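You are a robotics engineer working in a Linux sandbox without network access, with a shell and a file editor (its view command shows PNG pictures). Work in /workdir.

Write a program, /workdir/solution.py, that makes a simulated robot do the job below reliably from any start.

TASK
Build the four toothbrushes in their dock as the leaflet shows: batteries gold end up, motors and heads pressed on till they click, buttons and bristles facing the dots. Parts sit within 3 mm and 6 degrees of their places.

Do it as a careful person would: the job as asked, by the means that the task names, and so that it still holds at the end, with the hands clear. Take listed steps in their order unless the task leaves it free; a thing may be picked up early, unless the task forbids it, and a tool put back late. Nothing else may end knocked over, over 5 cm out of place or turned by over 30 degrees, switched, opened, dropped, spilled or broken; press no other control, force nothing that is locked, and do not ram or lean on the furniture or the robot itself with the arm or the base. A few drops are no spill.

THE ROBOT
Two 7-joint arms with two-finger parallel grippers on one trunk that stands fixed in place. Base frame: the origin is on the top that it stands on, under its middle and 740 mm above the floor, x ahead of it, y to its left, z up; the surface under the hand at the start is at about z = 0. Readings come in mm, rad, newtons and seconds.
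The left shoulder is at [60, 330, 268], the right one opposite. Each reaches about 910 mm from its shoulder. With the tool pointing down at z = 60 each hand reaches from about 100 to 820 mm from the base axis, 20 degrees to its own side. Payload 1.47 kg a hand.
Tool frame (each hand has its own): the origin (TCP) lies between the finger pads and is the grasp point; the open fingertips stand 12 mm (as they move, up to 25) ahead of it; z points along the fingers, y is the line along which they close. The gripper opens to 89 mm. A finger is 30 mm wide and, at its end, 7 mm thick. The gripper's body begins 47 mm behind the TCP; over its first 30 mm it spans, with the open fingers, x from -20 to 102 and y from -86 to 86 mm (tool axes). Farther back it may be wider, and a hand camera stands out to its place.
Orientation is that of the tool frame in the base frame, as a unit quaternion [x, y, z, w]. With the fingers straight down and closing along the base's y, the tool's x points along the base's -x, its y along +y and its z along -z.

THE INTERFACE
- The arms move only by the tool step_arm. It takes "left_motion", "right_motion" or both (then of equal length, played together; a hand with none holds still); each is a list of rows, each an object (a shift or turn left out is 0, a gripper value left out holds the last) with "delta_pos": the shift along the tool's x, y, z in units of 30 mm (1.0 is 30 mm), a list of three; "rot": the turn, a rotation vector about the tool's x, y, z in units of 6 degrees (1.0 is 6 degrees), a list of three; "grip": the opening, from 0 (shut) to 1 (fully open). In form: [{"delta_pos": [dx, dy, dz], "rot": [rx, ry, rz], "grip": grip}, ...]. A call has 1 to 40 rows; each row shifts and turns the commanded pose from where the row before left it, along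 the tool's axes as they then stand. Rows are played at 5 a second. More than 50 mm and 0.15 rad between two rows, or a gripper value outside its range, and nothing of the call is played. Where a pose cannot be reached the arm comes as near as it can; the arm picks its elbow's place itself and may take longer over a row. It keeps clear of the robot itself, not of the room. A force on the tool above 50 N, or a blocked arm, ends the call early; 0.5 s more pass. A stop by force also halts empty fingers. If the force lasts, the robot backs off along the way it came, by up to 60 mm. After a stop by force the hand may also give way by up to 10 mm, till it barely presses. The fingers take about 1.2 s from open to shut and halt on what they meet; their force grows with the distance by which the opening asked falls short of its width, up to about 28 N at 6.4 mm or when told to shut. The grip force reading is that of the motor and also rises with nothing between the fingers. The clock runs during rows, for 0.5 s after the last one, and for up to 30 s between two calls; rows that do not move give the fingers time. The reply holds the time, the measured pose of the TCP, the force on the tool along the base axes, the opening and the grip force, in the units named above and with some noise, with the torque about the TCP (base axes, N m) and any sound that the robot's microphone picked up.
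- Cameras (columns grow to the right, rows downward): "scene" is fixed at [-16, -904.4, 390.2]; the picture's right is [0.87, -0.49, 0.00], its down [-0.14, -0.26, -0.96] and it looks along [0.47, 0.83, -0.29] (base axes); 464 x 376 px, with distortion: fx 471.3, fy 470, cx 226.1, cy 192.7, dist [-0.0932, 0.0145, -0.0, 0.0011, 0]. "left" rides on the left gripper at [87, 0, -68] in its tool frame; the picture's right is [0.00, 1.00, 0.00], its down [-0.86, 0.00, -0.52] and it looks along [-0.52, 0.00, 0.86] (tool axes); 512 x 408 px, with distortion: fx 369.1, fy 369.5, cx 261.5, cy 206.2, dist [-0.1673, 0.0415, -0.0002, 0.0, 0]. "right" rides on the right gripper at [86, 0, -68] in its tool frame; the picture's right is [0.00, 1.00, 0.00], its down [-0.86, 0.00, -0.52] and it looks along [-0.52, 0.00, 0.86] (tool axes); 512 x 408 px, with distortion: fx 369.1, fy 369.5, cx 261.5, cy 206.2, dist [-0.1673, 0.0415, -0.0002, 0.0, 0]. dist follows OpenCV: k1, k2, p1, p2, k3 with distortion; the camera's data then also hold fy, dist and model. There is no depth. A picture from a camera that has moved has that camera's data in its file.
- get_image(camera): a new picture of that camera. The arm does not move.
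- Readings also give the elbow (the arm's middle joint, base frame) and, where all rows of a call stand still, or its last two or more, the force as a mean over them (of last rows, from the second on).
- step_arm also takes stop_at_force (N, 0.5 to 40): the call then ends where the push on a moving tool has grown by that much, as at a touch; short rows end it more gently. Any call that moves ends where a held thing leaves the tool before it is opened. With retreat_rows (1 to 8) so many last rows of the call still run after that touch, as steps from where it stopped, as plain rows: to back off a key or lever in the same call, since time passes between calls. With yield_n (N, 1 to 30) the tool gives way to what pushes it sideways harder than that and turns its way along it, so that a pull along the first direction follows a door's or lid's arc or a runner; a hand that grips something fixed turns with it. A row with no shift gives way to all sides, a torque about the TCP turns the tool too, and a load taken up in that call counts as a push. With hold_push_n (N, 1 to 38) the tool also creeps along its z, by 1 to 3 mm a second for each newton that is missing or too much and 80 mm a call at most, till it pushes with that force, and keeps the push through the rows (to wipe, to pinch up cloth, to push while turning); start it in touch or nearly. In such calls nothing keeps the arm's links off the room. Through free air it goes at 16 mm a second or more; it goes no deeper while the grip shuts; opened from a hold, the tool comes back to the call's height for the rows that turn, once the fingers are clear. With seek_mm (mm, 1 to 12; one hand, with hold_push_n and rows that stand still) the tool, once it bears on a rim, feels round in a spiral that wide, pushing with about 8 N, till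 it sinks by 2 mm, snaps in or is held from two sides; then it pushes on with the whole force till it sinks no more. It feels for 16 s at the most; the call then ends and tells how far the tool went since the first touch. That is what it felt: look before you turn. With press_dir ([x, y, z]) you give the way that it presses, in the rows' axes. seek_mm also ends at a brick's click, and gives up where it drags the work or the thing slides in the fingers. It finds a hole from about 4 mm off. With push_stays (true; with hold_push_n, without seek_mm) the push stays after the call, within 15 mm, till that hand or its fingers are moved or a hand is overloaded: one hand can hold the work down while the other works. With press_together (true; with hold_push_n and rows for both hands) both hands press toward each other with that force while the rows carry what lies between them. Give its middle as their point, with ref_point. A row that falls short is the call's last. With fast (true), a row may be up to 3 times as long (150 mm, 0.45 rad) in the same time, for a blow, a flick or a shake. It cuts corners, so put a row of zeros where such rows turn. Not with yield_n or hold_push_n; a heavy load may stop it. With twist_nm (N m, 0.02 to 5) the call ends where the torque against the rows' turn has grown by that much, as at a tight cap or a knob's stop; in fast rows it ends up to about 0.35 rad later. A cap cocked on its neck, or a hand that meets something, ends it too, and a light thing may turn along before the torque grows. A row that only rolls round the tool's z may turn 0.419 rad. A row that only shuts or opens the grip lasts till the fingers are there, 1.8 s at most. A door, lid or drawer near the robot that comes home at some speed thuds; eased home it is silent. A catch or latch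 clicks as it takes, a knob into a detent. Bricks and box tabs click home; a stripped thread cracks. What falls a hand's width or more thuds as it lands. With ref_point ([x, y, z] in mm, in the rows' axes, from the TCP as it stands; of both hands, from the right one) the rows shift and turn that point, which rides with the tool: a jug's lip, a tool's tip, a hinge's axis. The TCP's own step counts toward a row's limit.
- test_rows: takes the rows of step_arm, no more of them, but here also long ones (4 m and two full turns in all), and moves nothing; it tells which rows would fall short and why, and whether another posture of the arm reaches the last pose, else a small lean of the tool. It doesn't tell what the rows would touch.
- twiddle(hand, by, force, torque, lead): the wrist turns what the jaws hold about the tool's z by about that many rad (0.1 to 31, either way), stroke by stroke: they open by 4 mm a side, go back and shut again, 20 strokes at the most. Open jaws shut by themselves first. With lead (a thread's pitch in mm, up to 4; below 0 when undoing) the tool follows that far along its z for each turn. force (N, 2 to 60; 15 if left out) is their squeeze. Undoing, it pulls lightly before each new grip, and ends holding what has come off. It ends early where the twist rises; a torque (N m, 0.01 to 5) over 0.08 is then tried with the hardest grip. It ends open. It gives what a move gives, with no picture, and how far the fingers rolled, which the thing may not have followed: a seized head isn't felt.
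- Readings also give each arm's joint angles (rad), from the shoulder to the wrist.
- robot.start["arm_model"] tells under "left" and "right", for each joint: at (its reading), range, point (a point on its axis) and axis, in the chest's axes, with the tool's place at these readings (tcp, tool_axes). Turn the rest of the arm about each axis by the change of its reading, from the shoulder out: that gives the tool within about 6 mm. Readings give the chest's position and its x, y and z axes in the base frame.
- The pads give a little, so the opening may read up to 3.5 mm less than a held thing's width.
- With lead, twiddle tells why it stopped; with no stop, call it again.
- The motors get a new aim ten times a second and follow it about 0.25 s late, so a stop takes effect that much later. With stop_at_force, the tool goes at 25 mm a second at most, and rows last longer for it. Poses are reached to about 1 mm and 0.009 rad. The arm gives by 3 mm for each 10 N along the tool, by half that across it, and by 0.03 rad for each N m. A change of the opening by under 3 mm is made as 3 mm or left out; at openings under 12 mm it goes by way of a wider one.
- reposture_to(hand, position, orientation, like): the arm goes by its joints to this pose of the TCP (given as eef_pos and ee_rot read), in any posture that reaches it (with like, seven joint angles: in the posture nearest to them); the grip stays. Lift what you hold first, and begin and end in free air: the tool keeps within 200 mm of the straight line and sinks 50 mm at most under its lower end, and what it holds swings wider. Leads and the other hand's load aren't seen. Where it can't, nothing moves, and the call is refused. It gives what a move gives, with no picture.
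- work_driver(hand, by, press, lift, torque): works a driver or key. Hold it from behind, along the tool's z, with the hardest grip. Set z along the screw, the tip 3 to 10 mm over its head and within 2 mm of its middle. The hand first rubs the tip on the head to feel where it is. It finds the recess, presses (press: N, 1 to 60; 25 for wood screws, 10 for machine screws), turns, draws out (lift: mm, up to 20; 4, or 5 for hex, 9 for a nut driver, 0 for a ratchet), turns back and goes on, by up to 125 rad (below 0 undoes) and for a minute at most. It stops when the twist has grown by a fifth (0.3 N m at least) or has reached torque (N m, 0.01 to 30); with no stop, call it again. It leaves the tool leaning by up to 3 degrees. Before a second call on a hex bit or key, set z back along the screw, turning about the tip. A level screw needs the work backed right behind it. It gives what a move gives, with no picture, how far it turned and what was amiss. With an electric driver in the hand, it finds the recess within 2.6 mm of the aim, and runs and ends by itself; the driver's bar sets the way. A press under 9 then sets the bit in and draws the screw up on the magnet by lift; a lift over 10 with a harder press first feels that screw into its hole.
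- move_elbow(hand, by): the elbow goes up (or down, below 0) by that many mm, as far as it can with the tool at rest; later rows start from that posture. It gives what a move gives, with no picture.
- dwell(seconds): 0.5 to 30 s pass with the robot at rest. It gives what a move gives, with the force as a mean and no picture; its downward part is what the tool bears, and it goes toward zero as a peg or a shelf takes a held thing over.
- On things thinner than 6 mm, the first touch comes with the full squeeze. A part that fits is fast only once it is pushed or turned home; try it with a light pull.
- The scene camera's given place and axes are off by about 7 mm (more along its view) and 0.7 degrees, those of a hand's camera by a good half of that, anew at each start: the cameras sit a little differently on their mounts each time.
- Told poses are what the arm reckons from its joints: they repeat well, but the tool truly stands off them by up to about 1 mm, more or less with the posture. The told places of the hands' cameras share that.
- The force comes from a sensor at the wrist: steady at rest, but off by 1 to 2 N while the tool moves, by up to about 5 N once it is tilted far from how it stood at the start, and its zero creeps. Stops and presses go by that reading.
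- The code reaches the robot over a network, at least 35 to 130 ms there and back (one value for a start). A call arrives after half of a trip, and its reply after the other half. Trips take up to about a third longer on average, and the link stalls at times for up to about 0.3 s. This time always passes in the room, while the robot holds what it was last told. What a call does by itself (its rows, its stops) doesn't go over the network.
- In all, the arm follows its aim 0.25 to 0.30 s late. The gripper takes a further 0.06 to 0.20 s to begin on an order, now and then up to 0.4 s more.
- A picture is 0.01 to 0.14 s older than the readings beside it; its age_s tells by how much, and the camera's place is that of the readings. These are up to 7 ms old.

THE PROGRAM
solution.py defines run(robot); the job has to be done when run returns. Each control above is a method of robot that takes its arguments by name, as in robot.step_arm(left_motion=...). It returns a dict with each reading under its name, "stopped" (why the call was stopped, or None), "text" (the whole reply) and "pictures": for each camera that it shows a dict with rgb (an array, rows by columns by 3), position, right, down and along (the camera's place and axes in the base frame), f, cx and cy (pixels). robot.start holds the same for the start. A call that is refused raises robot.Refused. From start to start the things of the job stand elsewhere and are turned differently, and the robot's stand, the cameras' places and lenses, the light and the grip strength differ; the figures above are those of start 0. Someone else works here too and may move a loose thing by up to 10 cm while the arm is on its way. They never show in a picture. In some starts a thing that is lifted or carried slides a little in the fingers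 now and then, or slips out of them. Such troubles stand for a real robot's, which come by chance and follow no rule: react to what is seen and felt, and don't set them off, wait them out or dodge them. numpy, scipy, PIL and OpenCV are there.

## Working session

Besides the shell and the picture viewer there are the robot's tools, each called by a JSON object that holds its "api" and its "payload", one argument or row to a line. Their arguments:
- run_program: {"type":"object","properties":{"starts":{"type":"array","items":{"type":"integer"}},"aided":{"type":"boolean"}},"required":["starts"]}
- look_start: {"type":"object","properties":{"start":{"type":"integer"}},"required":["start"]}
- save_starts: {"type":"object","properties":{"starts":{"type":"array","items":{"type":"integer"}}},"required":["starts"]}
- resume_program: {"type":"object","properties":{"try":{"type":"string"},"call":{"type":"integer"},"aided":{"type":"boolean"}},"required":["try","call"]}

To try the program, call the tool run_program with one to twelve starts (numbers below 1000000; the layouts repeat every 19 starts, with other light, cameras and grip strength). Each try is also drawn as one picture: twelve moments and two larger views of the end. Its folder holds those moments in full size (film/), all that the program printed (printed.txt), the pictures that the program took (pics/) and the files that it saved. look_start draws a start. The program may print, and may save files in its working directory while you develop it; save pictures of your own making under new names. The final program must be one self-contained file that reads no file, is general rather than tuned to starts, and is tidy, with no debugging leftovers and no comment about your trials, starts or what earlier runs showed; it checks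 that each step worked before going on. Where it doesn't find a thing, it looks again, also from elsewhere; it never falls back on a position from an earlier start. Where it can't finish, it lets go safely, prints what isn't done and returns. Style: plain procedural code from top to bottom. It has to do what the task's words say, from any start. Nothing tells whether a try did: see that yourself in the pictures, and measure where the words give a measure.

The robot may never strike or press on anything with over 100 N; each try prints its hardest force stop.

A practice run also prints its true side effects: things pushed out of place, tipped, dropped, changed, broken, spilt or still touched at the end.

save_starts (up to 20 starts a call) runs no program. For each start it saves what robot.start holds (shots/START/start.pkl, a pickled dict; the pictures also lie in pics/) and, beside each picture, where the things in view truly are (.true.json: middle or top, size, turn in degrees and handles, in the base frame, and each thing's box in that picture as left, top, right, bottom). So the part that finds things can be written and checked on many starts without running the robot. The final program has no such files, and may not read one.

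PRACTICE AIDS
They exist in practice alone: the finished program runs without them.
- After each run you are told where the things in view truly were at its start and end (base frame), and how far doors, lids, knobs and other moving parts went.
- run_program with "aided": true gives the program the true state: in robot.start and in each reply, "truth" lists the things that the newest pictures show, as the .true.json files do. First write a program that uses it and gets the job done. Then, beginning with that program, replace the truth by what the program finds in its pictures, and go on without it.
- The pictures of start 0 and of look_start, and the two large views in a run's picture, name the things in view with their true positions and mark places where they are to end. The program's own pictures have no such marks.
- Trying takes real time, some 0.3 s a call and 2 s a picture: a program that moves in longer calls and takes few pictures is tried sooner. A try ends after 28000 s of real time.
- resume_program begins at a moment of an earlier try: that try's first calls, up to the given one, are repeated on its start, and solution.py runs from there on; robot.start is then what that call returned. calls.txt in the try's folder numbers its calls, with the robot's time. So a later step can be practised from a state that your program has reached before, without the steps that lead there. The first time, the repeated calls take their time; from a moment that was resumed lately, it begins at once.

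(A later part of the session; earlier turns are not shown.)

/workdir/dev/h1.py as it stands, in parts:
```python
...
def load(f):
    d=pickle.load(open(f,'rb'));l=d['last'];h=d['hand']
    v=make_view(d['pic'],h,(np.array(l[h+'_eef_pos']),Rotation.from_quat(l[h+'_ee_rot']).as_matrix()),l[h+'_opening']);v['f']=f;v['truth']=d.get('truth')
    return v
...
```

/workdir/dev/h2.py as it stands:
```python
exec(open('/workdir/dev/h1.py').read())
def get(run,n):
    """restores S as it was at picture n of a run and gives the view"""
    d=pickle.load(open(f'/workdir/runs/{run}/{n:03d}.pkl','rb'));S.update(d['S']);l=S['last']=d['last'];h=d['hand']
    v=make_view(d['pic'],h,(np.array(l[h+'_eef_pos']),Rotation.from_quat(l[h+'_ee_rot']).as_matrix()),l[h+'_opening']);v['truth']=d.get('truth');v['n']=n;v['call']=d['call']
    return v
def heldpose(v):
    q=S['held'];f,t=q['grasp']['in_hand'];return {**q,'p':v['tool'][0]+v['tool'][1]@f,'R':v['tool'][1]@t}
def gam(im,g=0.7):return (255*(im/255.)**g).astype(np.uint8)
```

```bash
cd /workdir && grep -nE "OFF|OPENING|TROUBLE (pick|inspect)|END|CRASH|REFUSED|TEST|robot|find_parts|refine green" runs/024_start86/log.txt | cut -c1-230 | head -50; echo;  grep -nE "OFF|OPENING|TROUBLE (pick|inspect)|END|CRASH|REFUSED|TEST|robot|find_parts" runs/024_start82/log.txt | cut -c1-230 | head -30; cat dev/g3.py
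```

```text
4:[92|23]  find_parts (view,view,view,view) (blue handle,gold battery,blue motor,yellow ring) -> None ha:51 ba:47 mo:69 ri:64 he:41 ha:52 ba:39 mo:57 ri:54 he:37 ha:61 ba:39 mo:66 ri:51 he:29 ha:48 ba:40 mo:63 ri:56 he:34
161:[496|82]   TROUBLE pick the blue motor slipped out of the fingers
168:[505|84]  is_seated blue motor -> True  T[ 185.7 -198.1 -111. ] tilt 91 yaw -111.0 OFF
267:[817|123]   button_bearing blue motor view -> None  T[ 186.7 -197.  -111. ] tilt 91 yaw -111.0 OFF
273:[827|125]  is_seated blue motor -> False  T[ 186.1 -196.7 -111. ] tilt 91 yaw -111.0 OFF
280:[833|127]  is_seated blue motor -> True  T[ 185.9 -196.6 -111. ] tilt 91 yaw -111.0 OFF
283:[840|128]   button_bearing blue motor view -> 182.98  T[ 185.9 -196.6 -111. ] tilt 91 yaw -111.0 OFF
289:[850|130]  is_seated blue motor -> False  T[ 185.8 -196.8 -111. ] tilt 91 yaw -111.0 OFF
296:[856|132]  is_seated blue motor -> True  T[ 185.7 -196.8 -111. ] tilt 91 yaw -111.0 OFF
299:[867|133]   button_bearing blue motor view -> None  T[ 185.7 -196.8 -111. ] tilt 91 yaw -111.0 OFF
305:[877|135]  is_seated blue motor -> False  T[ 185.8 -196.9 -111. ] tilt 91 yaw -111.0 OFF
312:[883|137]  is_seated blue motor -> False  T[ 186.  -196.6 -111. ] tilt 91 yaw -111.0 OFF
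316:[930|149]   find_parts (view,view,view,view) (blue motor,yellow ring,blue head,green ring) -> None mo:59 ri:61 he:36 ri:44 he:33 ri:56 he:27 ri:49 he:30
363:[1067|169]     OPENING 20.4 -> 19.6 28.0
372:[1092|173]   refine green ring (view,view) -> None score 0.64 mid [ 130.7 -393.5    4.5] tilt 0 head 0 T[ 0.3 -1.5  0.5] tilt 180 yaw 50.0
373:[1095|173]   REFUSED reposture_to it found no way there; nothing moved [-0.58, -0.95, -0.26, 2.47, -0.01, 2.02, -0.25] [0.13, -1.02, -0.44, 2.47, -0.15, 2.12, 0.46] [130.0, -410.2, 315.8] [131.63, -394.08, 310.0]
374:[1121|173]   REFUSED reposture_to it found no way there; nothing moved [-0.73, -0.12, -0.05, 1.74, -0.01, 1.52, -2.35] [0.13, -1.02, -0.44, 2.47, -0.15, 2.12, 0.46] [370.0, -640.1, 379.4] [131.63, -394.08, 310.0]
375:[1146|173]   REFUSED reposture_to it found no way there; nothing moved [-1.0, -1.0, -0.16, 2.64, 0.13, 1.95, 0.54] [-0.12, -1.01, -0.44, 2.37, -0.02, 2.13, 0.75] [130.7, -394.7, 273.3] [131.47, -394.92, 345.0]
376:[1167|173]   TROUBLE pick there is no way to grip the green ring
416:[1279|188]   refine green ring (view,view) -> None score 0.64 mid [ 130.6 -393.7    4.5] tilt 0 head 0 T[ 0.4 -1.3  0.5] tilt 180 yaw 50.0
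417:[1282|188]   REFUSED reposture_to it found no way there; nothing moved [-0.38, -1.04, -0.22, 2.5, -0.06, 2.0, 0.31] [0.13, -1.02, -0.44, 2.47, -0.15, 2.12, 0.46] [138.0, -398.2, 312.8] [131.6, -394.29, 310.0]
418:[1301|188]   REFUSED reposture_to it found no way there; nothing moved [-1.0, -1.0, -0.16, 2.65, 0.12, 1.94, 0.54] [-0.43, -1.12, -0.37, 2.52, 0.04, 2.02, 0.9] [130.7, -395.3, 271.9] [130.79, -385.97, 317.37]
419:[1313|188]   REFUSED reposture_to it found no way there; nothing moved [-0.74, -0.12, -0.04, 1.74, -0.0, 1.52, -2.35] [0.13, -1.02, -0.44, 2.47, -0.15, 2.12, 0.46] [369.9, -640.3, 379.9] [131.6, -394.29, 310.0]
420:[1353|188]   TROUBLE pick there is no way to grip the green ring
426:[1361|190]   refine green ring (view,view) -> None score 0.65 mid [ 130.7 -393.5    4.5] tilt 0 head 0 T[ 0.3 -1.5  0.5] tilt 180 yaw 50.0
427:[1364|190]   REFUSED reposture_to it found no way there; nothing moved [-0.38, -1.04, -0.22, 2.5, -0.06, 2.0, 0.31] [0.13, -1.02, -0.44, 2.47, -0.15, 2.12, 0.46] [138.0, -398.0, 313.8] [131.65, -394.05, 310.0]
428:[1394|190]   REFUSED reposture_to it found no way there; nothing moved [-0.74, -0.12, -0.04, 1.74, -0.01, 1.53, -2.36] [0.13, -1.02, -0.44, 2.47, -0.15, 2.12, 0.46] [370.0, -640.4, 380.0] [131.65, -394.05, 310.0]
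429:[1433|190]   TROUBLE pick there is no way to grip the green ring
435:[1441|192]   refine green ring (view,view) -> None score 0.64 mid [ 130.7 -393.7    4.5] tilt 0 head 0 T[ 0.3 -1.3  0.5] tilt 180 yaw 50.0
436:[1444|192]   REFUSED reposture_to it found no way there; nothing moved [-0.38, -1.04, -0.22, 2.5, -0.06, 2.0, 0.31] [0.13, -1.02, -0.44, 2.47, -0.15, 2.12, 0.46] [137.9, -397.7, 312.9] [131.66, -394.21, 310.0]
437:[1470|192]   REFUSED reposture_to it found no way there; nothing moved [-0.74, -0.12, -0.04, 1.74, -0.0, 1.52, -2.35] [0.13, -1.02, -0.44, 2.47, -0.15, 2.12, 0.46] [369.8, -640.0, 379.7] [131.66, -394.21, 310.0]
438:[1510|192]   TROUBLE pick there is no way to grip the green ring
444:[1518|194]   refine green ring (view,view) -> None score 0.65 mid [ 130.7 -393.7    4.5] tilt 0 head 0 T[ 0.3 -1.3  0.5] tilt 180 yaw 50.0
445:[1521|194]   REFUSED reposture_to it found no way there; nothing moved [-0.38, -1.04, -0.22, 2.5, -0.06, 2.0, 0.32] [0.13, -1.02, -0.44, 2.47, -0.15, 2.12, 0.46] [139.0, -398.6, 312.7] [131.6, -394.24, 310.0]
446:[1540|194]   REFUSED reposture_to it found no way there; nothing moved [-0.99, -0.99, -0.16, 2.65, 0.13, 1.94, 0.54] [-0.43, -1.12, -0.37, 2.52, 0.04, 2.02, 0.9] [131.0, -395.2, 271.1] [131.14, -385.74, 317.15]
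447:[1584|194]   TROUBLE pick there is no way to grip the green ring
453:[1592|196]   refine green ring (view,view) -> None score 0.64 mid [ 130.8 -393.8    4.5] tilt 0 head 0 T[ 0.2 -1.2  0.5] tilt 180 yaw 50.0
454:[1616|196]   REFUSED reposture_to it found no way there; nothing moved [-0.74, -0.13, -0.04, 1.74, -0.01, 1.52, -2.35] [0.13, -1.02, -0.44, 2.47, -0.15, 2.12, 0.46] [369.9, -639.9, 379.7] [131.78, -394.31, 310.0]
455:[1651|196]   TROUBLE pick there is no way to grip the green ring
461:[1661|198]   refine green ring (view,view) -> None score 0.66 mid [ 130.8 -393.8    4.5] tilt 0 head 0 T[ 0.2 -1.2  0.5] tilt 180 yaw 50.0
462:[1723|198]   TROUBLE pick there is no way to grip the green ring
534:[1888|225] END real 1595 cpu 191 sim 3285

4:[101|25]  find_parts (view,view,view,view) (blue handle,gold battery,blue motor,yellow ring) -> None ha:64 ba:31 mo:71 ri:73 he:39 ha:64 ba:42 mo:59 ri:70 he:37 ha:66 ba:43 mo:33 ri:68 he:31 ha:51 ba:48 mo:51 ri:60 he:36
144:[460|78]   fit_held gold battery view -> None d [ 0.  -0.2 -0. ] foot [18.7 -0.  50.3] T[-0.6  0.3 -3. ] tilt 1 yaw 34.0 OFF vs 0
475:[1353|209] END real 1029 cpu 112 sim 1949
exec(open('/workdir/dev/h1.py').read())
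st=pickle.load(open('/workdir/shots/0/start.pkl','rb'))
def park(h):pass
class Go(Exception):pass
def swing(h,q):raise Go(q)
def lift(*a):pass
def setq(h,q):
    p,R,_,_=forward(h,q[None]);S['last'].update({h+'_joint angles':q,h+'_eef_pos':p[0],h+'_ee_rot':Rotation.from_matrix(R[0]).as_quat()})
def parked():
    for h in SIDE:setq(h,posture(h,np.array([370.,640*SIDE[h],380]),about_z(90*SIDE[h])@DOWN,np.array([[0,0,-500,0.]])))
def world(dock):
    S.update(dock=(np.array([*dock,48.]),np.eye(3)),board=(np.array([dock[0]+32,dock[1],12.]),np.eye(3)),cloths=[],leaflet=(np.array([dock[0]+232.,dock[1],0]),np.eye(3)),parts=[],held=None,model=st['arm_model'],chest=np.array(st['chest position']),last=dict(st));parked()
def first_way(q,aims=(True,False)):
    for n,(h,g,d) in enumerate(ways_to_take(q,aims)):
        S['last'][h+'_opening']=g['opening']
        try:travel(h,g['p'],g['R'],HOVER)
        except Go as e:return n,h,g,d,e.args[0]
def mk(kind,x,y,yaw,tilt,hole=1):
    p,R=resting(kind,np.array([[x,y,yaw,tilt,0,ground(np.array([x,y,0.]))]],float));return dict(kind=kind,colour='x',hole=hole,state='loose',setbacks=0,p=p[0],R=R[0])
if __name__=='__main__' and len(sys.argv)>1:
  world((280,20));kind,tilt=sys.argv[1],int(sys.argv[2])
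  for x,y in ((131,-394),(66,-241),(126,-257),(140,-330),(60,-420),(20,-240),(128,-206),(90,-150),(180,-330),(180,-221)):
    out=[];t0=time.time()
    for yaw in (range(0,360 if kind!='ring' else 180,45) if tilt else [0]):
        q=mk(kind,x,y,yaw,tilt);S['parts']=[q];w=first_way(q)
        out.append('NONE' if w is None else f"{w[0]}{w[1][0]}{'D' if w[3] else 'r'}{lean_to_stand(w[2]['in_hand']):.0f}")
    print(x,y,'%.0fs'%(time.time()-t0),*out,flush=True)
```

```bash
cd /workdir && for f in runs/02[014]_*/log.txt; do grep -h REFUSED $f | sed -e 's/REFUSED reposture_to it found no way there; nothing moved//' -e 's/, /,/g' | awk -v f=$(echo $f | sed -e 's/.*start//' -e 's/\/.*//') '{print f, $0}' | awk '{k=$4; if(!(k in s)){s[k]=1; print}}' | cut -c1-170; done | awk 'NR<=60'; python3 - <<'E'
import pickle,numpy as np
np.set_printoptions(precision=2,suppress=True,linewidth=150)
m=pickle.load(open('/workdir/shots/0/start.pkl','rb'))['arm_model']['right']
for k in m: print(k,np.array(m[k]).round(2).tolist())
E
```

```text
65 [441|68]    [0.87,-0.3,0.36,2.65,1.94,-0.28,-0.24] [0.27,-0.18,0.16,2.48,1.35,0.53,0.3] [324.9,25.2,196.1] [479.86,77.87,218.86]
65 [1206|167]    [1.02,-0.24,0.55,2.64,1.61,-0.3,-1.21] [0.95,-0.3,0.25,2.52,0.75,0.37,-1.72] [219.9,77.0,210.6] [227.16,119.13,246.31]
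58 [80|17]   [1.12,0.44,0.08,1.48,-0.3,1.48,1.7] [1.31,0.94,-0.01,0.76,-0.4,2.04,2.18] [322.3,142.5,215.3] [299.47,168.72,205.0]
58 [918|135]    [0.83,-0.1,0.05,2.26,-0.34,1.03,-1.52] [1.29,-0.03,0.02,2.2,-0.94,0.98,-1.28] [369.8,-46.3,192.0] [312.14,99.58,240.0]
58 [1250|175]    [0.56,0.34,0.12,1.55,0.27,1.31,1.56] [1.28,0.67,-0.01,1.37,0.28,1.2,1.16] [463.3,-65.0,256.9] [189.79,-278.94,135.0]
58 [1257|175]    [0.98,0.66,0.35,1.4,0.05,1.17,1.31] [1.29,0.58,-0.02,1.42,0.3,1.17,1.41] [212.4,-269.7,144.7] [188.11,-280.9,170.0]
58 [1264|175]    [0.98,0.66,0.35,1.4,0.05,1.17,1.31] [1.29,0.69,-0.01,1.21,0.23,1.38,0.96] [212.4,-269.6,144.5] [188.11,-276.98,170.0]
61 [243|44]    [1.04,0.31,0.04,1.71,-0.01,1.12,-2.06] [1.25,0.18,0.01,1.96,-0.5,0.94,-1.59] [328.4,-159.8,204.2] [294.26,-159.21,205.0]
61 [302|51]    [1.04,0.51,0.1,1.42,-0.05,1.22,-2.0] [1.22,0.11,0.03,2.12,-0.69,0.63,-0.77] [328.9,-219.3,204.5] [285.08,-182.66,205.0]
61 [310|51]    [0.77,0.81,0.9,1.28,-0.96,1.58,-0.93] [0.8,0.88,1.0,1.2,-1.04,1.68,-0.89] [298.9,-236.5,184.3] [274.63,-250.58,190.97]
61 [457|72]    [0.99,0.31,0.09,1.72,-0.02,1.11,-2.06] [1.26,0.17,0.0,1.95,-0.5,0.95,-1.6] [327.6,-159.7,204.5] [294.63,-159.08,212.69]
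61 [507|79]    [1.06,0.5,0.07,1.43,-0.04,1.21,-2.0] [1.25,0.11,0.0,2.12,-0.69,0.62,-0.78] [329.1,-218.6,204.2] [285.05,-182.59,205.0]
61 [513|79]    [1.32,0.17,-0.09,2.01,-0.56,0.7,-0.99] [1.32,0.61,-0.0,1.27,-0.41,1.4,-1.2] [303.9,-188.4,207.1] [299.11,-236.37,212.69]
61 [795|116]    [-0.21,-0.07,-0.06,2.27,-2.49,-0.72,1.76] [0.28,-0.27,-0.04,2.49,-2.05,-0.08,0.85] [443.8,-297.9,204.9] [481.61,-137.79,238.77]
61 [801|116]    [0.15,-0.26,0.1,2.46,-2.18,-0.1,1.02] [0.76,-0.47,-0.01,2.72,-1.6,0.56,-0.06] [482.1,-138.0,238.4] [415.53,-86.75,244.65]
61 [902|128]    [0.58,-0.24,-0.22,2.3,1.46,0.06,-0.0] [1.21,-0.39,-0.35,2.47,1.76,-0.64,1.08] [593.2,-195.6,352.8] [470.82,-163.68,312.91]
62 [31|5]   [1.16,0.0,0.07,2.06,-0.26,1.35,1.78] [1.34,0.43,-0.0,1.58,-0.35,1.76,2.34] [249.2,-28.3,213.9] [244.01,-74.1,205.0]
62 [229|41]    [-0.25,-0.22,-0.09,2.45,-2.06,-0.48,1.62] [0.55,-0.29,-0.03,2.49,-1.49,0.28,0.19] [489.8,311.5,239.5] [488.88,75.0,274.29]
62 [1448|174]    [0.18,0.3,-0.04,2.17,-1.94,-0.82,0.96] [0.59,0.21,-0.03,2.19,-1.61,-0.22,0.27] [442.8,-59.9,170.2] [455.04,70.44,171.09]
62 [1454|174]    [0.46,0.22,0.12,2.15,-1.78,-0.18,0.42] [1.0,0.13,-0.01,2.21,-1.29,0.39,-0.42] [454.7,71.2,171.9] [388.23,135.07,184.45]
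62 [1792|216]    [0.53,0.12,0.2,1.91,0.43,1.15,0.56] [1.35,0.38,-0.0,1.85,0.49,0.99,-0.18] [380.5,-65.1,238.9] [106.37,-218.66,135.0]
62 [1853|220]    [1.04,-0.69,-0.42,2.61,1.48,-0.32,-0.13] [1.14,-0.45,-0.23,2.43,0.6,0.3,-0.99] [488.7,-196.1,363.5] [369.45,66.16,379.62]
62 [2006|235]    [-0.07,-0.79,0.63,2.44,0.2,1.87,2.64] [0.72,-0.83,0.7,2.6,0.14,1.97,2.62] [185.7,-214.5,268.6] [66.21,-233.36,240.0]
62 [2163|241]    [1.15,-0.66,0.35,2.61,0.05,1.94,2.91] [1.74,-0.8,-0.03,2.42,0.0,2.1,1.74] [65.9,-232.6,239.7] [46.08,-230.46,320.83]
62 [2171|241]    [1.46,-0.9,0.05,2.52,-0.0,2.04,-0.08] [0.71,-1.07,0.61,2.87,0.33,1.78,-0.42] [66.4,-237.8,298.8] [67.05,-237.88,170.0]
62 [2214|243]    [-0.03,-0.92,0.55,2.62,0.31,1.72,0.64] [0.71,-1.06,0.61,2.87,0.33,1.77,-0.42] [185.0,-215.0,232.2] [67.05,-237.72,170.0]
63 [963|138]    [-0.88,-0.88,0.59,2.51,0.44,1.58,2.84] [-0.1,-1.06,0.67,2.93,0.57,1.49,2.98] [304.0,331.4,254.3] [181.46,226.64,135.0]
63 [1011|143]    [-0.88,-0.87,0.59,2.51,0.44,1.58,2.84] [-0.1,-1.06,0.67,2.93,0.56,1.49,2.97] [304.9,331.9,253.8] [182.93,226.65,135.0]
63 [1018|143]    [-0.13,-0.98,0.53,2.83,0.44,1.5,3.04] [-0.12,-1.09,0.59,2.85,0.49,1.6,-0.16] [205.7,231.6,170.4] [182.93,226.65,170.0]
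63 [1062|148]    [-0.87,-0.89,0.59,2.52,0.44,1.58,2.84] [-0.1,-1.07,0.67,2.93,0.56,1.49,2.97] [303.1,332.3,253.6] [181.36,228.12,135.0]
63 [1196|163]    [-0.87,-0.89,0.58,2.52,0.44,1.58,2.83] [-0.1,-1.08,0.66,2.94,0.56,1.5,2.96] [301.5,331.5,254.2] [179.21,229.88,135.0]
63 [2219|304]    [1.02,0.14,0.02,1.9,-0.0,1.1,-2.1] [1.24,-0.05,0.0,2.0,-0.45,1.09,-1.71] [316.7,110.3,217.4] [295.27,110.12,286.69]
67 [73|16]   [0.98,-0.62,0.04,2.69,-0.16,0.98,1.1] [1.3,0.25,0.0,1.84,-0.36,1.68,2.34] [246.7,-81.7,204.6] [248.4,18.7,205.0]
67 [332|48]    [1.06,0.09,0.06,2.0,-0.01,1.04,-2.02] [1.32,-0.01,0.01,2.18,-0.51,0.93,-1.51] [280.0,-110.3,205.5] [244.96,-110.57,205.0]
67 [1149|155]    [-1.06,-0.87,0.35,2.82,0.26,1.45,0.76] [-1.83,-1.01,0.46,2.97,0.49,1.56,1.57] [199.6,-428.4,172.1] [130.07,-441.6,135.0]
67 [1320|175]    [-0.8,-0.84,-0.09,2.52,-0.05,1.65,1.54] [0.05,-1.0,-0.69,2.93,-0.41,1.65,0.39] [175.5,-487.9,285.0] [131.39,-396.05,135.0]
67 [1378|178]    [-0.73,-0.88,0.1,2.85,-0.01,1.7,-0.17] [-0.27,-0.95,-0.29,2.89,-0.23,1.69,0.06] [130.8,-396.5,182.7] [127.27,-402.89,168.66]
67 [1384|178]    [-0.73,-0.9,0.1,2.86,-0.01,1.69,-0.17] [0.19,-1.01,-0.68,2.93,-0.46,1.68,0.29] [129.7,-397.9,182.1] [133.42,-396.41,135.0]
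67 [1562|190]    [-0.86,-0.91,0.22,2.85,0.05,1.7,-0.25] [-0.33,-0.96,-0.23,2.89,-0.2,1.69,0.02] [130.6,-395.3,183.1] [126.95,-402.28,171.93]
71 [1283|199]    [1.72,-0.3,-0.06,2.74,1.58,-0.37,-1.08] [1.3,-0.33,-0.05,2.57,0.75,0.34,-1.68] [186.2,54.4,192.1] [203.98,118.01,245.44]
73 [866|130]    [-0.01,-0.15,0.41,2.18,2.09,-0.32,-2.33] [0.34,-0.26,0.28,2.35,1.21,0.02,-1.98] [575.3,-251.5,322.4] [535.56,-68.48,359.25]
73 [1068|154]    [0.33,-0.59,0.58,2.5,-1.67,-0.4,-0.8] [0.59,-0.38,0.3,2.35,-0.83,0.34,-1.54] [200.6,112.3,331.2] [393.72,70.56,383.19]
73 [1074|154]    [-0.78,-0.86,1.07,1.92,-2.06,-0.76,0.08] [0.87,-0.17,-0.0,2.21,-0.0,1.1,-2.27] [393.5,70.8,382.9] [330.48,-9.3,233.66]
75 [553|81]    [-0.98,-1.1,0.77,2.65,-1.74,-0.74,0.24] [-0.84,-1.31,0.88,2.83,-2.37,-1.62,-0.61] [441.6,227.9,284.6] [130.33,203.91,170.0]
75 [660|90]    [1.05,-0.94,-0.39,2.48,0.31,2.08,-2.18] [0.31,-0.46,0.35,2.49,0.31,2.07,-2.15] [81.7,225.0,345.4] [99.76,203.94,263.69]
75 [666|90]    [1.0,-0.45,-0.26,2.51,0.25,1.99,-1.9] [-0.42,0.01,1.09,2.5,0.31,2.06,-2.12] [99.5,203.7,263.7] [88.11,206.99,228.66]
75 [740|96]    [0.58,0.25,0.12,1.7,0.39,1.28,1.53] [1.33,0.56,-0.02,1.56,0.43,1.15,1.13] [414.5,73.9,250.1] [133.64,255.71,135.0]
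75 [790|99]     [0.58,0.25,0.12,1.7,0.39,1.28,1.54] [1.33,0.56,-0.02,1.56,0.43,1.15,1.14] [414.6,73.9,250.3] [134.15,255.69,135.0]
75 [951|112]    [1.07,-0.76,0.38,2.62,0.07,1.88,2.82] [0.62,-0.97,0.72,2.61,0.19,1.93,2.48] [72.1,221.3,240.3] [73.0,219.85,240.0]
75 [998|115]    [2.1,-0.93,0.55,2.74,-0.23,1.9,2.27] [1.52,-0.88,0.13,2.49,0.08,2.08,0.03] [44.9,227.0,259.4] [33.46,241.61,306.0]
75 [1000|115]    [2.1,-0.93,0.55,2.74,-0.23,1.9,2.27] [1.41,-0.88,0.02,2.38,-0.19,1.99,-1.97] [44.9,227.0,259.4] [124.82,208.6,345.0]
75 [1096|121]    [2.11,-0.92,0.55,2.74,-0.23,1.9,2.28] [1.31,-0.55,0.96,2.67,-0.11,1.95,1.42] [42.7,227.4,259.5] [64.56,249.06,227.92]
75 [1098|121]    [2.1,-0.92,0.55,2.74,-0.23,1.9,2.28] [1.96,-0.93,-0.26,2.36,-0.29,2.09,-1.6] [42.8,227.5,259.2] [123.51,208.85,345.0]
75 [1300|137]    [1.03,-0.91,-0.36,2.48,0.31,2.09,-2.23] [0.31,-0.44,0.37,2.48,0.31,2.08,-2.19] [80.9,225.7,345.2] [97.45,204.51,264.69]
75 [1306|137]    [0.99,-0.43,-0.24,2.5,0.25,2.0,-1.94] [-0.42,0.03,1.1,2.49,0.31,2.07,-2.14] [97.4,204.1,265.5] [85.8,206.96,231.6]
75 [1441|146]    [0.58,0.24,0.12,1.71,0.4,1.26,1.54] [1.33,0.55,-0.02,1.57,0.44,1.14,1.14] [414.2,75.3,250.0] [131.42,255.47,135.0]
75 [1484|151]    [0.58,0.03,0.09,2.01,2.4,-0.89,-1.69] [0.43,-0.13,0.04,2.18,1.91,-0.2,-0.72] [482.4,-206.5,273.9] [590.99,-192.31,333.47]
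75 [1490|151]    [0.38,-0.12,0.08,2.15,2.01,-0.2,-0.83] [0.28,-0.28,-0.01,2.35,1.43,0.49,0.24] [590.6,-192.3,332.7] [553.83,-142.03,340.38]
75 [1750|182]    [-2.32,0.01,-0.84,2.22,0.13,1.99,2.64] [-2.5,0.36,-1.66,2.27,0.04,2.16,2.6] [-136.3,-358.7,230.8] [-25.18,-205.57,260.23]
75 [1758|182]    [-2.48,0.71,-2.14,2.45,0.42,2.67,2.19] [-1.63,0.41,-1.71,2.43,0.33,2.53,1.44] [-78.0,-295.9,345.0] [-38.48,-405.13,319.1]
at [1.0, -0.46, -0.37, 2.22, -0.16, 1.36, -2.44]
range [[-3.05, 3.05], [-2.02, 2.06], [-3.05, 3.05], [-0.05, 3.16], [-3.05, 3.05], [-1.66, 3.11], [-3.05, 3.05]]
point [[60.0, -330.0, 0.0], [60.0, -330.0, 0.0], [-10.7, -439.9, 262.2], [28.8, -413.3, 284.1], [305.0, -196.4, 287.7], [305.0, -196.4, 287.7], [363.0, -147.4, 190.7]]
axis [[0.0, 0.0, 1.0], [-0.84, 0.54, 0.0], [-0.24, -0.38, 0.89], [-0.61, 0.78, 0.16], [0.75, 0.63, -0.21], [-0.65, 0.76, -0.0], [-0.0, -0.0, -1.0]]Traceback (most recent call last):
  File "<stdin>", line 4, in <module>
numpy._core._exceptions._UFuncOutputCastingError: Cannot cast ufunc 'multiply' output from dtype('float64') to dtype('bool') with casting rule 'same_kind'
```

```bash
cd /workdir && cat dev/e2.py | cut -c1-220; cat runs/023_start0/printed.txt | cut -c1-200 | head -30; cat dev/mk2.py
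```

```text
import pickle
def run(robot):
    S.update(robot=robot, last=robot.start, model=robot.start['arm_model'], chest=np.array(robot.start['chest position']),held=None,at_work={})
    def go(h,q):
        q=np.array(q,float);p,R,_,_=forward(h,q[None])
        call('reposture_to',hand=h,position=p[0].tolist(),orientation=Rotation.from_matrix(R[0]).as_quat().tolist(),like=q.tolist())
    eye,target=np.array([330.,-200,330]),np.array([200.,330,400])
    along=unit(target-eye);across=unit(np.cross(along,UP))
    R=np.stack([np.cross(across,along),across,along],1)@about_y(27)
    if R[2,0]>0:R=np.stack([np.cross(-across,along),-across,along],1)@about_y(27)
    go('right',posture('right',eye-R@EYE,R,np.array([[0,0,-500,0.]])))
    out=[]
    for q in ([0,-0.2,0,2.0,0,1.3,0],[-1.57,-0.2,0,2.0,0,1.3,0],[-3.0,-0.2,0,2.0,0,1.3,0],[1.3,-0.9,0,2.5,0,1.5,0]):
        try:go('left',q)
        except robot.Refused as e:print('ref');continue
        call('dwell',seconds=0.5);r=robot.get_image(camera='right')
        out.append((r['pictures']['right'],{k:v for k,v in S['last'].items() if k!='pictures'}))
    pickle.dump(out,open('arm.pkl','wb'))
exec(open('/workdir/dev/h2.py').read())
v=get('016_start41',93)
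src='''

MODEL=%r
CHEST=%r
def run(robot):
    S.update(robot=robot, last=robot.start, model=MODEL, chest=np.array(CHEST),held=None,clicks=0)
    np.set_printoptions(precision=2,suppress=True,linewidth=200)
    L=open('log.txt','w')
    def go(q,like=True):
        q=np.array(q,float);p,R,_,_=forward('right',q[None])
        try:
            call('reposture_to',hand='right',position=p[0].tolist(),orientation=Rotation.from_matrix(R[0]).as_quat().tolist(),**({'like':q.tolist()} if like else {}))
            print('ok ',q,'got',joint_angles('right'),p[0].round(),R[0][:,2],file=L,flush=True);return True
        except robot.Refused as e:print('REF',q,p[0].round(),R[0][:,2],file=L,flush=True)
    q0=joint_angles('right');print(q0,opening_of('right'),file=L)
    g=np.array([0.6,-0.01,0.34,2.12,1.25,0.06,-1.98]);g2=np.array([1.4,0.05,0.01,2.21,-1.22,1.13,-1.01])
    def series():
        go(g)
        go(q0)
        go(g,False)
        go(q0)
        for s in (0.25,0.5,0.75,1):go(q0+s*(g-q0))
        go(q0)
        for d in (0.2,0.4,0.8):go(q0+[0,0,0,0,0,d,0])
        go(q0)
        for d in (-0.4,-0.9):go(q0+[0,0,0,0,d,0,0])
        go(q0)
        go(q0+[0.5,0,0,0,0,0,0])
        go(q0)
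    series()
    print('by rows',file=L)
    for q in np.linspace(q0,g2,9)[1:]:
        p,R,_,_=forward('right',q[None]);move('right',p[0],R[0]);print(q,joint_angles('right'),pose('right')[0]-p[0],file=L,flush=True)
    for q in np.linspace(g2,q0,5)[1:]:go(q)
    print('open',file=L)
    call('step_arm',right_motion=[{'grip':1}])
    series()
'''%(S['model'],S['chest'].tolist())
open('/workdir/dev/e2.py','w').write(src)
```

```bash
cd /workdir && for r in runs/017_start41 runs/018_start41 runs/019_start41; do echo $r; head -60 $r/log.txt | cut -c1-150; done | head -90
```

```text
runs/017_start41
runs/018_start41
ok  [ 0.4 -0.3  0.2  1.7  0.   1.2 -2. ] got [ 0.42 -0.3   0.19  1.7  -0.01  1.2  -2.  ] [452. -49. 522.] [ 0.45  0.24 -0.86]
ok  [ 0.4 -0.3  0.2  1.7  0.   0.6 -2. ] got [ 0.43 -0.29  0.18  1.69 -0.01  0.61 -1.99] [501.  -6. 660.] [ 0.77  0.49 -0.42]
ok  [ 0.4 -0.3  0.2  1.7  0.   0.2 -2. ] got [ 0.42 -0.3   0.18  1.7  -0.04  0.21 -1.97] [492.  -5. 763.] [ 0.83  0.56 -0.03]
ok  [ 0.4 -0.3  0.2  1.7  0.   0.  -2. ] got [ 0.42 -0.3   0.18  1.7  -0.04  0.   -1.96] [475. -13. 811.] [0.81 0.56 0.16]
ok  [ 0.4 -0.3  0.2  1.7  0.  -0.2 -2. ] got [ 0.42 -0.3   0.17  1.7  -0.06 -0.2  -1.95] [451. -26. 854.] [0.76 0.54 0.36]
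ok  [ 0.4 -0.3  0.2  1.7  0.  -0.6 -2. ] got [ 0.4  -0.3   0.21  1.7   0.01 -0.6  -2.01] [384. -66. 921.] [0.58 0.44 0.69]
ok  [ 0.4 -0.3  0.2  1.7  0.   0.6 -2. ] got [ 0.47 -0.29  0.15  1.7  -0.03  0.6  -1.98] [501.  -6. 660.] [ 0.77  0.49 -0.42]
ok  [ 0.4 -0.3  0.2  1.7  1.   0.6 -2. ] got [ 0.46 -0.3   0.15  1.7   0.98  0.59 -1.99] [459.  46. 691.] [ 0.46  0.87 -0.19]
ok  [ 0.4 -0.3  0.2  1.7  1.   0.2 -2. ] got [ 0.41 -0.3   0.19  1.7   0.98  0.2  -1.99] [506. -22. 752.] [0.72 0.69 0.05]
ok  [ 0.4 -0.3  0.2  1.7  1.   0.  -2. ] got [ 0.41 -0.3   0.19  1.7   1.    0.   -2.01] [516. -64. 780.] [0.81 0.56 0.16]
ok  [ 0.4 -0.3  0.2  1.7  1.  -0.2 -2. ] got [ 0.45 -0.3   0.16  1.7   0.99 -0.21 -2.01] [ 518. -110.  805.] [0.87 0.4  0.28]
ok  [ 0.4 -0.3  0.2  1.7  1.  -0.6 -2. ] got [ 0.4  -0.3   0.19  1.71  0.98 -0.59 -1.98] [ 494. -203.  839.] [0.88 0.05 0.46]
ok  [ 0.4 -0.3  0.2  1.7  1.   0.6 -2. ] got [ 0.43 -0.3   0.18  1.7   0.99  0.59 -1.99] [459.  46. 691.] [ 0.46  0.87 -0.19]
ok  [ 0.4 -0.3  0.2  1.7  1.6  0.6 -2. ] got [ 0.45 -0.3   0.16  1.7   1.58  0.58 -1.99] [445.  54. 734.] [0.35 0.93 0.12]
ok  [ 0.4 -0.3  0.2  1.7  1.6  0.2 -2. ] got [ 0.38 -0.3   0.21  1.7   1.59  0.21 -1.99] [510. -25. 738.] [0.69 0.71 0.15]
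ok  [ 0.4 -0.3  0.2  1.7  1.6  0.  -2. ] got [ 0.35 -0.3   0.24  1.7   1.61  0.01 -2.  ] [530. -72. 738.] [0.81 0.56 0.16]
ok  [ 0.4 -0.3  0.2  1.7  1.6 -0.2 -2. ] got [ 0.31 -0.31  0.26  1.71  1.58 -0.17 -1.96] [ 541. -123.  736.] [0.91 0.38 0.17]
ok  [ 0.4 -0.3  0.2  1.7  1.6 -0.6 -2. ] got [ 0.39 -0.3   0.21  1.7   1.61 -0.59 -2.01] [ 531. -225.  728.] [ 0.99 -0.01  0.15]
ok  [ 0.4 -0.3  0.2  1.7  2.2 -0.6 -2. ] got [ 0.44 -0.3   0.18  1.71  2.15 -0.61 -1.96] [ 529. -188.  614.] [ 0.98  0.1  -0.16]
ok  [ 0.4 -0.3  0.2  1.7  2.2 -0.2 -2. ] got [ 0.37 -0.31  0.24  1.74  2.06 -0.19 -1.84] [ 539. -100.  667.] [0.91 0.42 0.06]
ok  [ 0.4 -0.3  0.2  1.7  2.2  0.  -2. ] got [ 0.41 -0.3   0.19  1.7   2.21  0.   -2.01] [529. -58. 696.] [0.81 0.56 0.16]
ok  [ 0.4 -0.3  0.2  1.7  2.2  0.3 -2. ] got [ 0.43 -0.3   0.18  1.7   2.21  0.29 -2.02] [497.  -3. 738.] [0.61 0.72 0.31]
ok  [ 0.4 -0.3  0.2  1.7  1.2  0.3 -2. ] got [ 0.39 -0.3   0.21  1.7   1.2   0.3  -1.99] [497.  -3. 738.] [0.64 0.77 0.04]
ok  [ 0.4 -0.3  0.2  1.7  1.2 -0.6 -2. ] got [ 0.37 -0.3   0.23  1.7   1.2  -0.6  -1.99] [ 510. -217.  805.] [0.93 0.02 0.37]
ok  [ 0.4 -0.3  0.2  1.7  0.4  0.6 -2. ] got [ 0.41 -0.3   0.2   1.7   0.4   0.6  -2.  ] [483.  18. 665.] [ 0.64  0.67 -0.39]
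ok  [ 0.4 -0.3  0.2  1.7  0.   1.2 -2. ] got [ 0.39 -0.3   0.2   1.71  0.    1.2  -2.  ] [452. -49. 522.] [ 0.45  0.24 -0.86]
runs/019_start41
[ 0.09 -0.03  0.68  2.08  2.13 -0.29 -2.35] 24.5
REF [ 0.6  -0.01  0.34  2.12  1.25  0.06 -1.98] [465. 128. 340.] [ 0.45  0.72 -0.53]
ok  [ 0.09 -0.03  0.68  2.08  2.13 -0.29 -2.35] got [ 0.09 -0.03  0.68  2.07  2.13 -0.29 -2.35] [534. -43. 310.] [ 0.74  0.36 -0.57]
REF [ 0.6  -0.01  0.34  2.12  1.25  0.06 -1.98] [465. 128. 340.] [ 0.45  0.72 -0.53]
ok  [ 0.09 -0.03  0.68  2.08  2.13 -0.29 -2.35] got [ 0.09 -0.03  0.68  2.07  2.13 -0.29 -2.36] [534. -43. 310.] [ 0.74  0.36 -0.57]
ok  [ 0.21 -0.03  0.59  2.09  1.91 -0.2  -2.26] got [ 0.09 -0.02  0.72  2.07  1.98 -0.2  -2.33] [534.  -2. 327.] [ 0.72  0.47 -0.52]
ok  [ 0.34 -0.02  0.51  2.1   1.69 -0.11 -2.16] got [ 0.13 -0.03  0.72  2.09  1.74 -0.11 -2.2 ] [522.  43. 338.] [ 0.66  0.57 -0.49]
ok  [ 0.47 -0.02  0.42  2.11  1.47 -0.03 -2.07] got [ 0.15 -0.02  0.74  2.1   1.5  -0.02 -2.1 ] [499.  87. 343.] [ 0.57  0.66 -0.5 ]
ok  [ 0.6  -0.01  0.34  2.12  1.25  0.06 -1.98] got [ 0.18 -0.01  0.76  2.12  1.25  0.07 -1.98] [465. 128. 340.] [ 0.45  0.72 -0.53]
REF [ 0.09 -0.03  0.68  2.08  2.13 -0.29 -2.35] [534. -43. 310.] [ 0.74  0.36 -0.57]
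ok  [ 0.09 -0.03  0.68  2.08  2.13 -0.09 -2.35] got [ 0.08 -0.04  0.69  2.08  2.11 -0.09 -2.33] [531.   7. 319.] [ 0.68  0.53 -0.5 ]
ok  [ 0.09 -0.03  0.68  2.08  2.13  0.11 -2.35] got [ 0.08 -0.03  0.69  2.07  2.13  0.11 -2.35] [520.  55. 335.] [ 0.6   0.69 -0.41]
ok  [ 0.09 -0.03  0.68  2.08  2.13  0.51 -2.35] got [ 0.09 -0.03  0.67  2.08  2.13  0.52 -2.36] [476. 135. 382.] [ 0.36  0.92 -0.18]
REF [ 0.09 -0.03  0.68  2.08  2.13 -0.29 -2.35] [534. -43. 310.] [ 0.74  0.36 -0.57]
REF [ 0.09 -0.03  0.68  2.08  1.73 -0.29 -2.35] [565. -40. 357.] [ 0.8   0.36 -0.47]
REF [ 0.09 -0.03  0.68  2.08  1.23 -0.29 -2.35] [583. -12. 420.] [ 0.84  0.42 -0.35]
REF [ 0.09 -0.03  0.68  2.08  2.13 -0.29 -2.35] [534. -43. 310.] [ 0.74  0.36 -0.57]
REF [ 0.59 -0.03  0.68  2.08  2.13 -0.29 -2.35] [339. 149. 310.] [ 0.48  0.67 -0.57]
REF [ 0.09 -0.03  0.68  2.08  2.13 -0.29 -2.35] [534. -43. 310.] [ 0.74  0.36 -0.57]
by rows
[ 0.25 -0.02  0.59  2.09  1.71 -0.11 -2.18] [ 0.13 -0.03  0.71  2.1   1.68 -0.11 -2.15] [-0.68  0.07 -0.23]
[ 0.41 -0.01  0.51  2.11  1.29  0.07 -2.01] [ 0.17 -0.01  0.75  2.11  1.31  0.07 -2.02] [-0.44 -0.27 -0.16]
[ 0.58 -0.    0.43  2.13  0.87  0.24 -1.85] [ 0.21 -0.    0.79  2.12  0.86  0.26 -1.84] [ 0.1  -0.57  0.06]
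[ 0.74  0.01  0.34  2.14  0.45  0.42 -1.68] [ 0.26  0.01  0.83  2.14  0.44  0.42 -1.67] [ 0.87 -0.24  0.35]
[ 0.91  0.02  0.26  2.16  0.03  0.6  -1.51] [ 0.32  0.03  0.86  2.16  0.    0.59 -1.49] [-1.03  0.74 -0.32]
[ 1.07  0.03  0.18  2.18 -0.38  0.78 -1.34] [ 0.38  0.05  0.87  2.17 -0.42  0.79 -1.32] [0.87 0.18 0.72]
[ 1.24  0.04  0.09  2.19 -0.8   0.95 -1.18] [ 0.46  0.06  0.88  2.2  -0.85  0.97 -1.16] [-0.25 -0.64 -0.89]
[ 1.4   0.05  0.01  2.21 -1.22  1.13 -1.01] [ 0.54  0.09  0.89  2.2  -1.26  1.19 -0.99] [-0.37  0.49  0.83]
ok  [ 1.07  0.03  0.18  2.18 -0.38  0.78 -1.34] got [ 0.95  0.03  0.3   2.17 -0.39  0.78 -1.35] [261. 133. 194.] [ 0.3   0.1  -0.95]
ok  [ 0.74  0.01  0.34  2.14  0.45  0.42 -1.68] got [ 0.84  0.01  0.25  2.14  0.46  0.42 -1.69] [319. 192. 274.] [ 0.1   0.58 -0.81]
ok  [ 0.41 -0.01  0.51  2.11  1.29  0.07 -2.01] got [ 0.75 -0.01  0.18  2.11  1.27  0.06 -2.  ] [472. 123. 344.] [ 0.46  0.72 -0.52]
REF [ 0.09 -0.03  0.68  2.08  2.13 -0.29 -2.35] [534. -43. 310.] [ 0.74  0.36 -0.57]
open
ok  [ 0.6  -0.01  0.34  2.12  1.25  0.06 -1.98] got [ 0.76 -0.01  0.19  2.12  1.25  0.06 -1.98] [465. 128. 340.] [ 0.45  0.72 -0.53]
ok  [ 0.09 -0.03  0.68  2.08  2.13 -0.29 -2.35] got [ 0.53 -0.03  0.25  2.1   2.02 -0.3  -2.25] [534. -43. 310.] [ 0.74  0.36 -0.57]
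ok  [ 0.6  -0.01  0.34  2.12  1.25  0.06 -1.98] got [ 0.6  -0.01  0.34  2.12  1.27  0.05 -1.99] [465. 128. 340.] [ 0.45  0.72 -0.53]
ok  [ 0.09 -0.03  0.68  2.08  2.13 -0.29 -2.35] got [ 0.4  -0.03  0.38  2.1   2.04 -0.29 -2.26] [534. -43. 310.] [ 0.74  0.36 -0.57]
ok  [ 0.21 -0.03  0.59  2.09  1.91 -0.2  -2.26] got [ 0.34 -0.03  0.47  2.11  1.81 -0.21 -2.15] [534.  -2. 327.] [ 0.72  0.47 -0.52]
ok  [ 0.34 -0.02  0.51  2.1   1.69 -0.11 -2.16] got [ 0.35 -0.02  0.5   2.1   1.65 -0.11 -2.12] [522.  43. 338.] [ 0.66  0.57 -0.49]
ok  [ 0.47 -0.02  0.42  2.11  1.47 -0.03 -2.07] got [ 0.37 -0.02  0.52  2.11  1.46 -0.02 -2.06] [499.  87. 343.] [ 0.57  0.66 -0.5 ]
ok  [ 0.6  -0.01  0.34  2.12  1.25  0.06 -1.98] got [ 0.39 -0.01  0.55  2.12  1.26  0.07 -1.99] [465. 128. 340.] [ 0.45  0.72 -0.53]
ok  [ 0.09 -0.03  0.68  2.08  2.13 -0.29 -2.35] got [ 0.35 -0.03  0.42  2.1   2.04 -0.29 -2.25] [534. -43. 310.] [ 0.74  0.36 -0.57]
ok  [ 0.09 -0.03  0.68  2.08  2.13 -0.09 -2.35] got [ 0.33 -0.03  0.44  2.07  2.15 -0.1  -2.38] [531.   7. 319.] [ 0.68  0.53 -0.5 ]
ok  [ 0.09 -0.03  0.68  2.08  2.13  0.11 -2.35] got [ 0.33 -0.03  0.44  2.07  2.13  0.1  -2.37] [520.  55. 335.] [ 0.6   0.69 -0.41]
ok  [ 0.09 -0.03  0.68  2.08  2.13  0.51 -2.35] got [ 0.34 -0.03  0.43  2.08  2.12  0.51 -2.35] [476. 135. 382.] [ 0.36  0.92 -0.18]
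ok  [ 0.09 -0.03  0.68  2.08  2.13 -0.29 -2.35] got [ 0.31 -0.03  0.46  2.08  2.11 -0.29 -2.34] [534. -43. 310.] [ 0.74  0.36 -0.57]
ok  [ 0.09 -0.03  0.68  2.08  1.73 -0.29 -2.35] got [ 0.29 -0.03  0.48  2.09  1.67 -0.29 -2.29] [565. -40. 357.] [ 0.8   0.36 -0.47]
ok  [ 0.09 -0.03  0.68  2.08  1.23 -0.29 -2.35] got [ 0.3  -0.03  0.47  2.07  1.24 -0.29 -2.37] [583. -12. 420.] [ 0.84  0.42 -0.35]
ok  [ 0.09 -0.03  0.68  2.08  2.13 -0.29 -2.35] got [ 0.32 -0.03  0.45  2.1   2.04 -0.29 -2.26] [534. -43. 310.] [ 0.74  0.36 -0.57]
ok  [ 0.59 -0.03  0.68  2.08  2.13 -0.29 -2.35] got [ 0.61 -0.04  0.66  2.09  2.1  -0.28 -2.32] [339. 149. 310.] [ 0.48  0.67 -0.57]
ok  [ 0.09 -0.03  0.68  2.08  2.13 -0.29 -2.35] got [ 0.38 -0.03  0.39  2.09  2.07 -0.29 -2.3 ] [534. -43. 310.] [ 0.74  0.36 -0.57]
```

```bash
cd /workdir && sed -n 320,326p runs/024_start94/log.txt | cut -c1-200; sed -n 345,358p runs/024_start94/log.txt | cut -c1-200; head -5 runs/024_start94/calls.txt; grep -n get_image runs/024_start94/calls.txt | sed -n 155,157p; cat dev/q7.py; python3 dev/q7.py 3 024_start94:156 024_start94:157 024_start94:158 024_start94:159 024_start94:179 024_start94:180
```

```text
[1102|155]   fit_dock (view) -> False 
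[1102|155]   seated yellow ring [-0.   0.  -0.4] 0.97 0.78
[1102|155]  is_seated yellow ring -> True  T[0.5 1.6 0.5] tilt 0 yaw -119.0
[1102|155] > install green ring
[1102|155]  > inspect green ring
[1145|160]   TROUBLE inspect the green ring was not found
[1145|160]  TROUBLE install the green ring was not found
[1208|167] > install green ring
[1208|167]  > inspect green ring
[1250|172]   TROUBLE inspect the green ring was not found
[1250|172]  TROUBLE install the green ring was not found
[1250|172] > recover green ring
[1250|172] > install green ring
[1250|172]  > inspect green ring
[1290|177]   TROUBLE inspect the green ring was not found
[1290|177]  TROUBLE install the green ring was not found
[1290|177] > recover green ring
[1290|177] > install green ring
[1290|177]  > inspect green ring
[1311|180]   refine green ring (view,view) -> None score 0.65 mid [  80.6 -257.6    4.5] tilt 0 head 0 T[0.4 1.6 0.5] tilt 0 yaw 146.0
[1323|180]     stop [204.5, -215.7, 282.0] [0.7, 0.2, -0.3] stopped (right hand): the arm was blocked (arm near the robot's body); the commanded pose is now the measured one []
1 1.5 s reposture_to
2 3.7 s reposture_to
3 5.3 s reposture_to
4 7.0 s reposture_to
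5 8.0 s dwell
1102:1102 1783.1 s get_image
1110:1110 1796.6 s get_image
1118:1118 1810.6 s get_image
exec(open('/workdir/dev/h2.py').read())
ims=[];L=[]
for a in sys.argv[2:]:
    r,n=a.split(':');r=glob.glob(f'/workdir/runs/*{r}')[-1].split('/')[-1]
    v=get(r,int(n));im=gam(bgr(v),0.85)
    for q in S['parts']:
        if q['state'] in('loose','docked') and ((q['p']-v['p'])@v['R'][:,2])>20:draw(im,v,q)
    if S['held']:draw(im,v,heldpose(v),(0,255,255))
    ims.append(im);L.append(a)
c=int(sys.argv[1]);mont(ims,'v/a.png',c,min(1.1,3.0/c),L)
```

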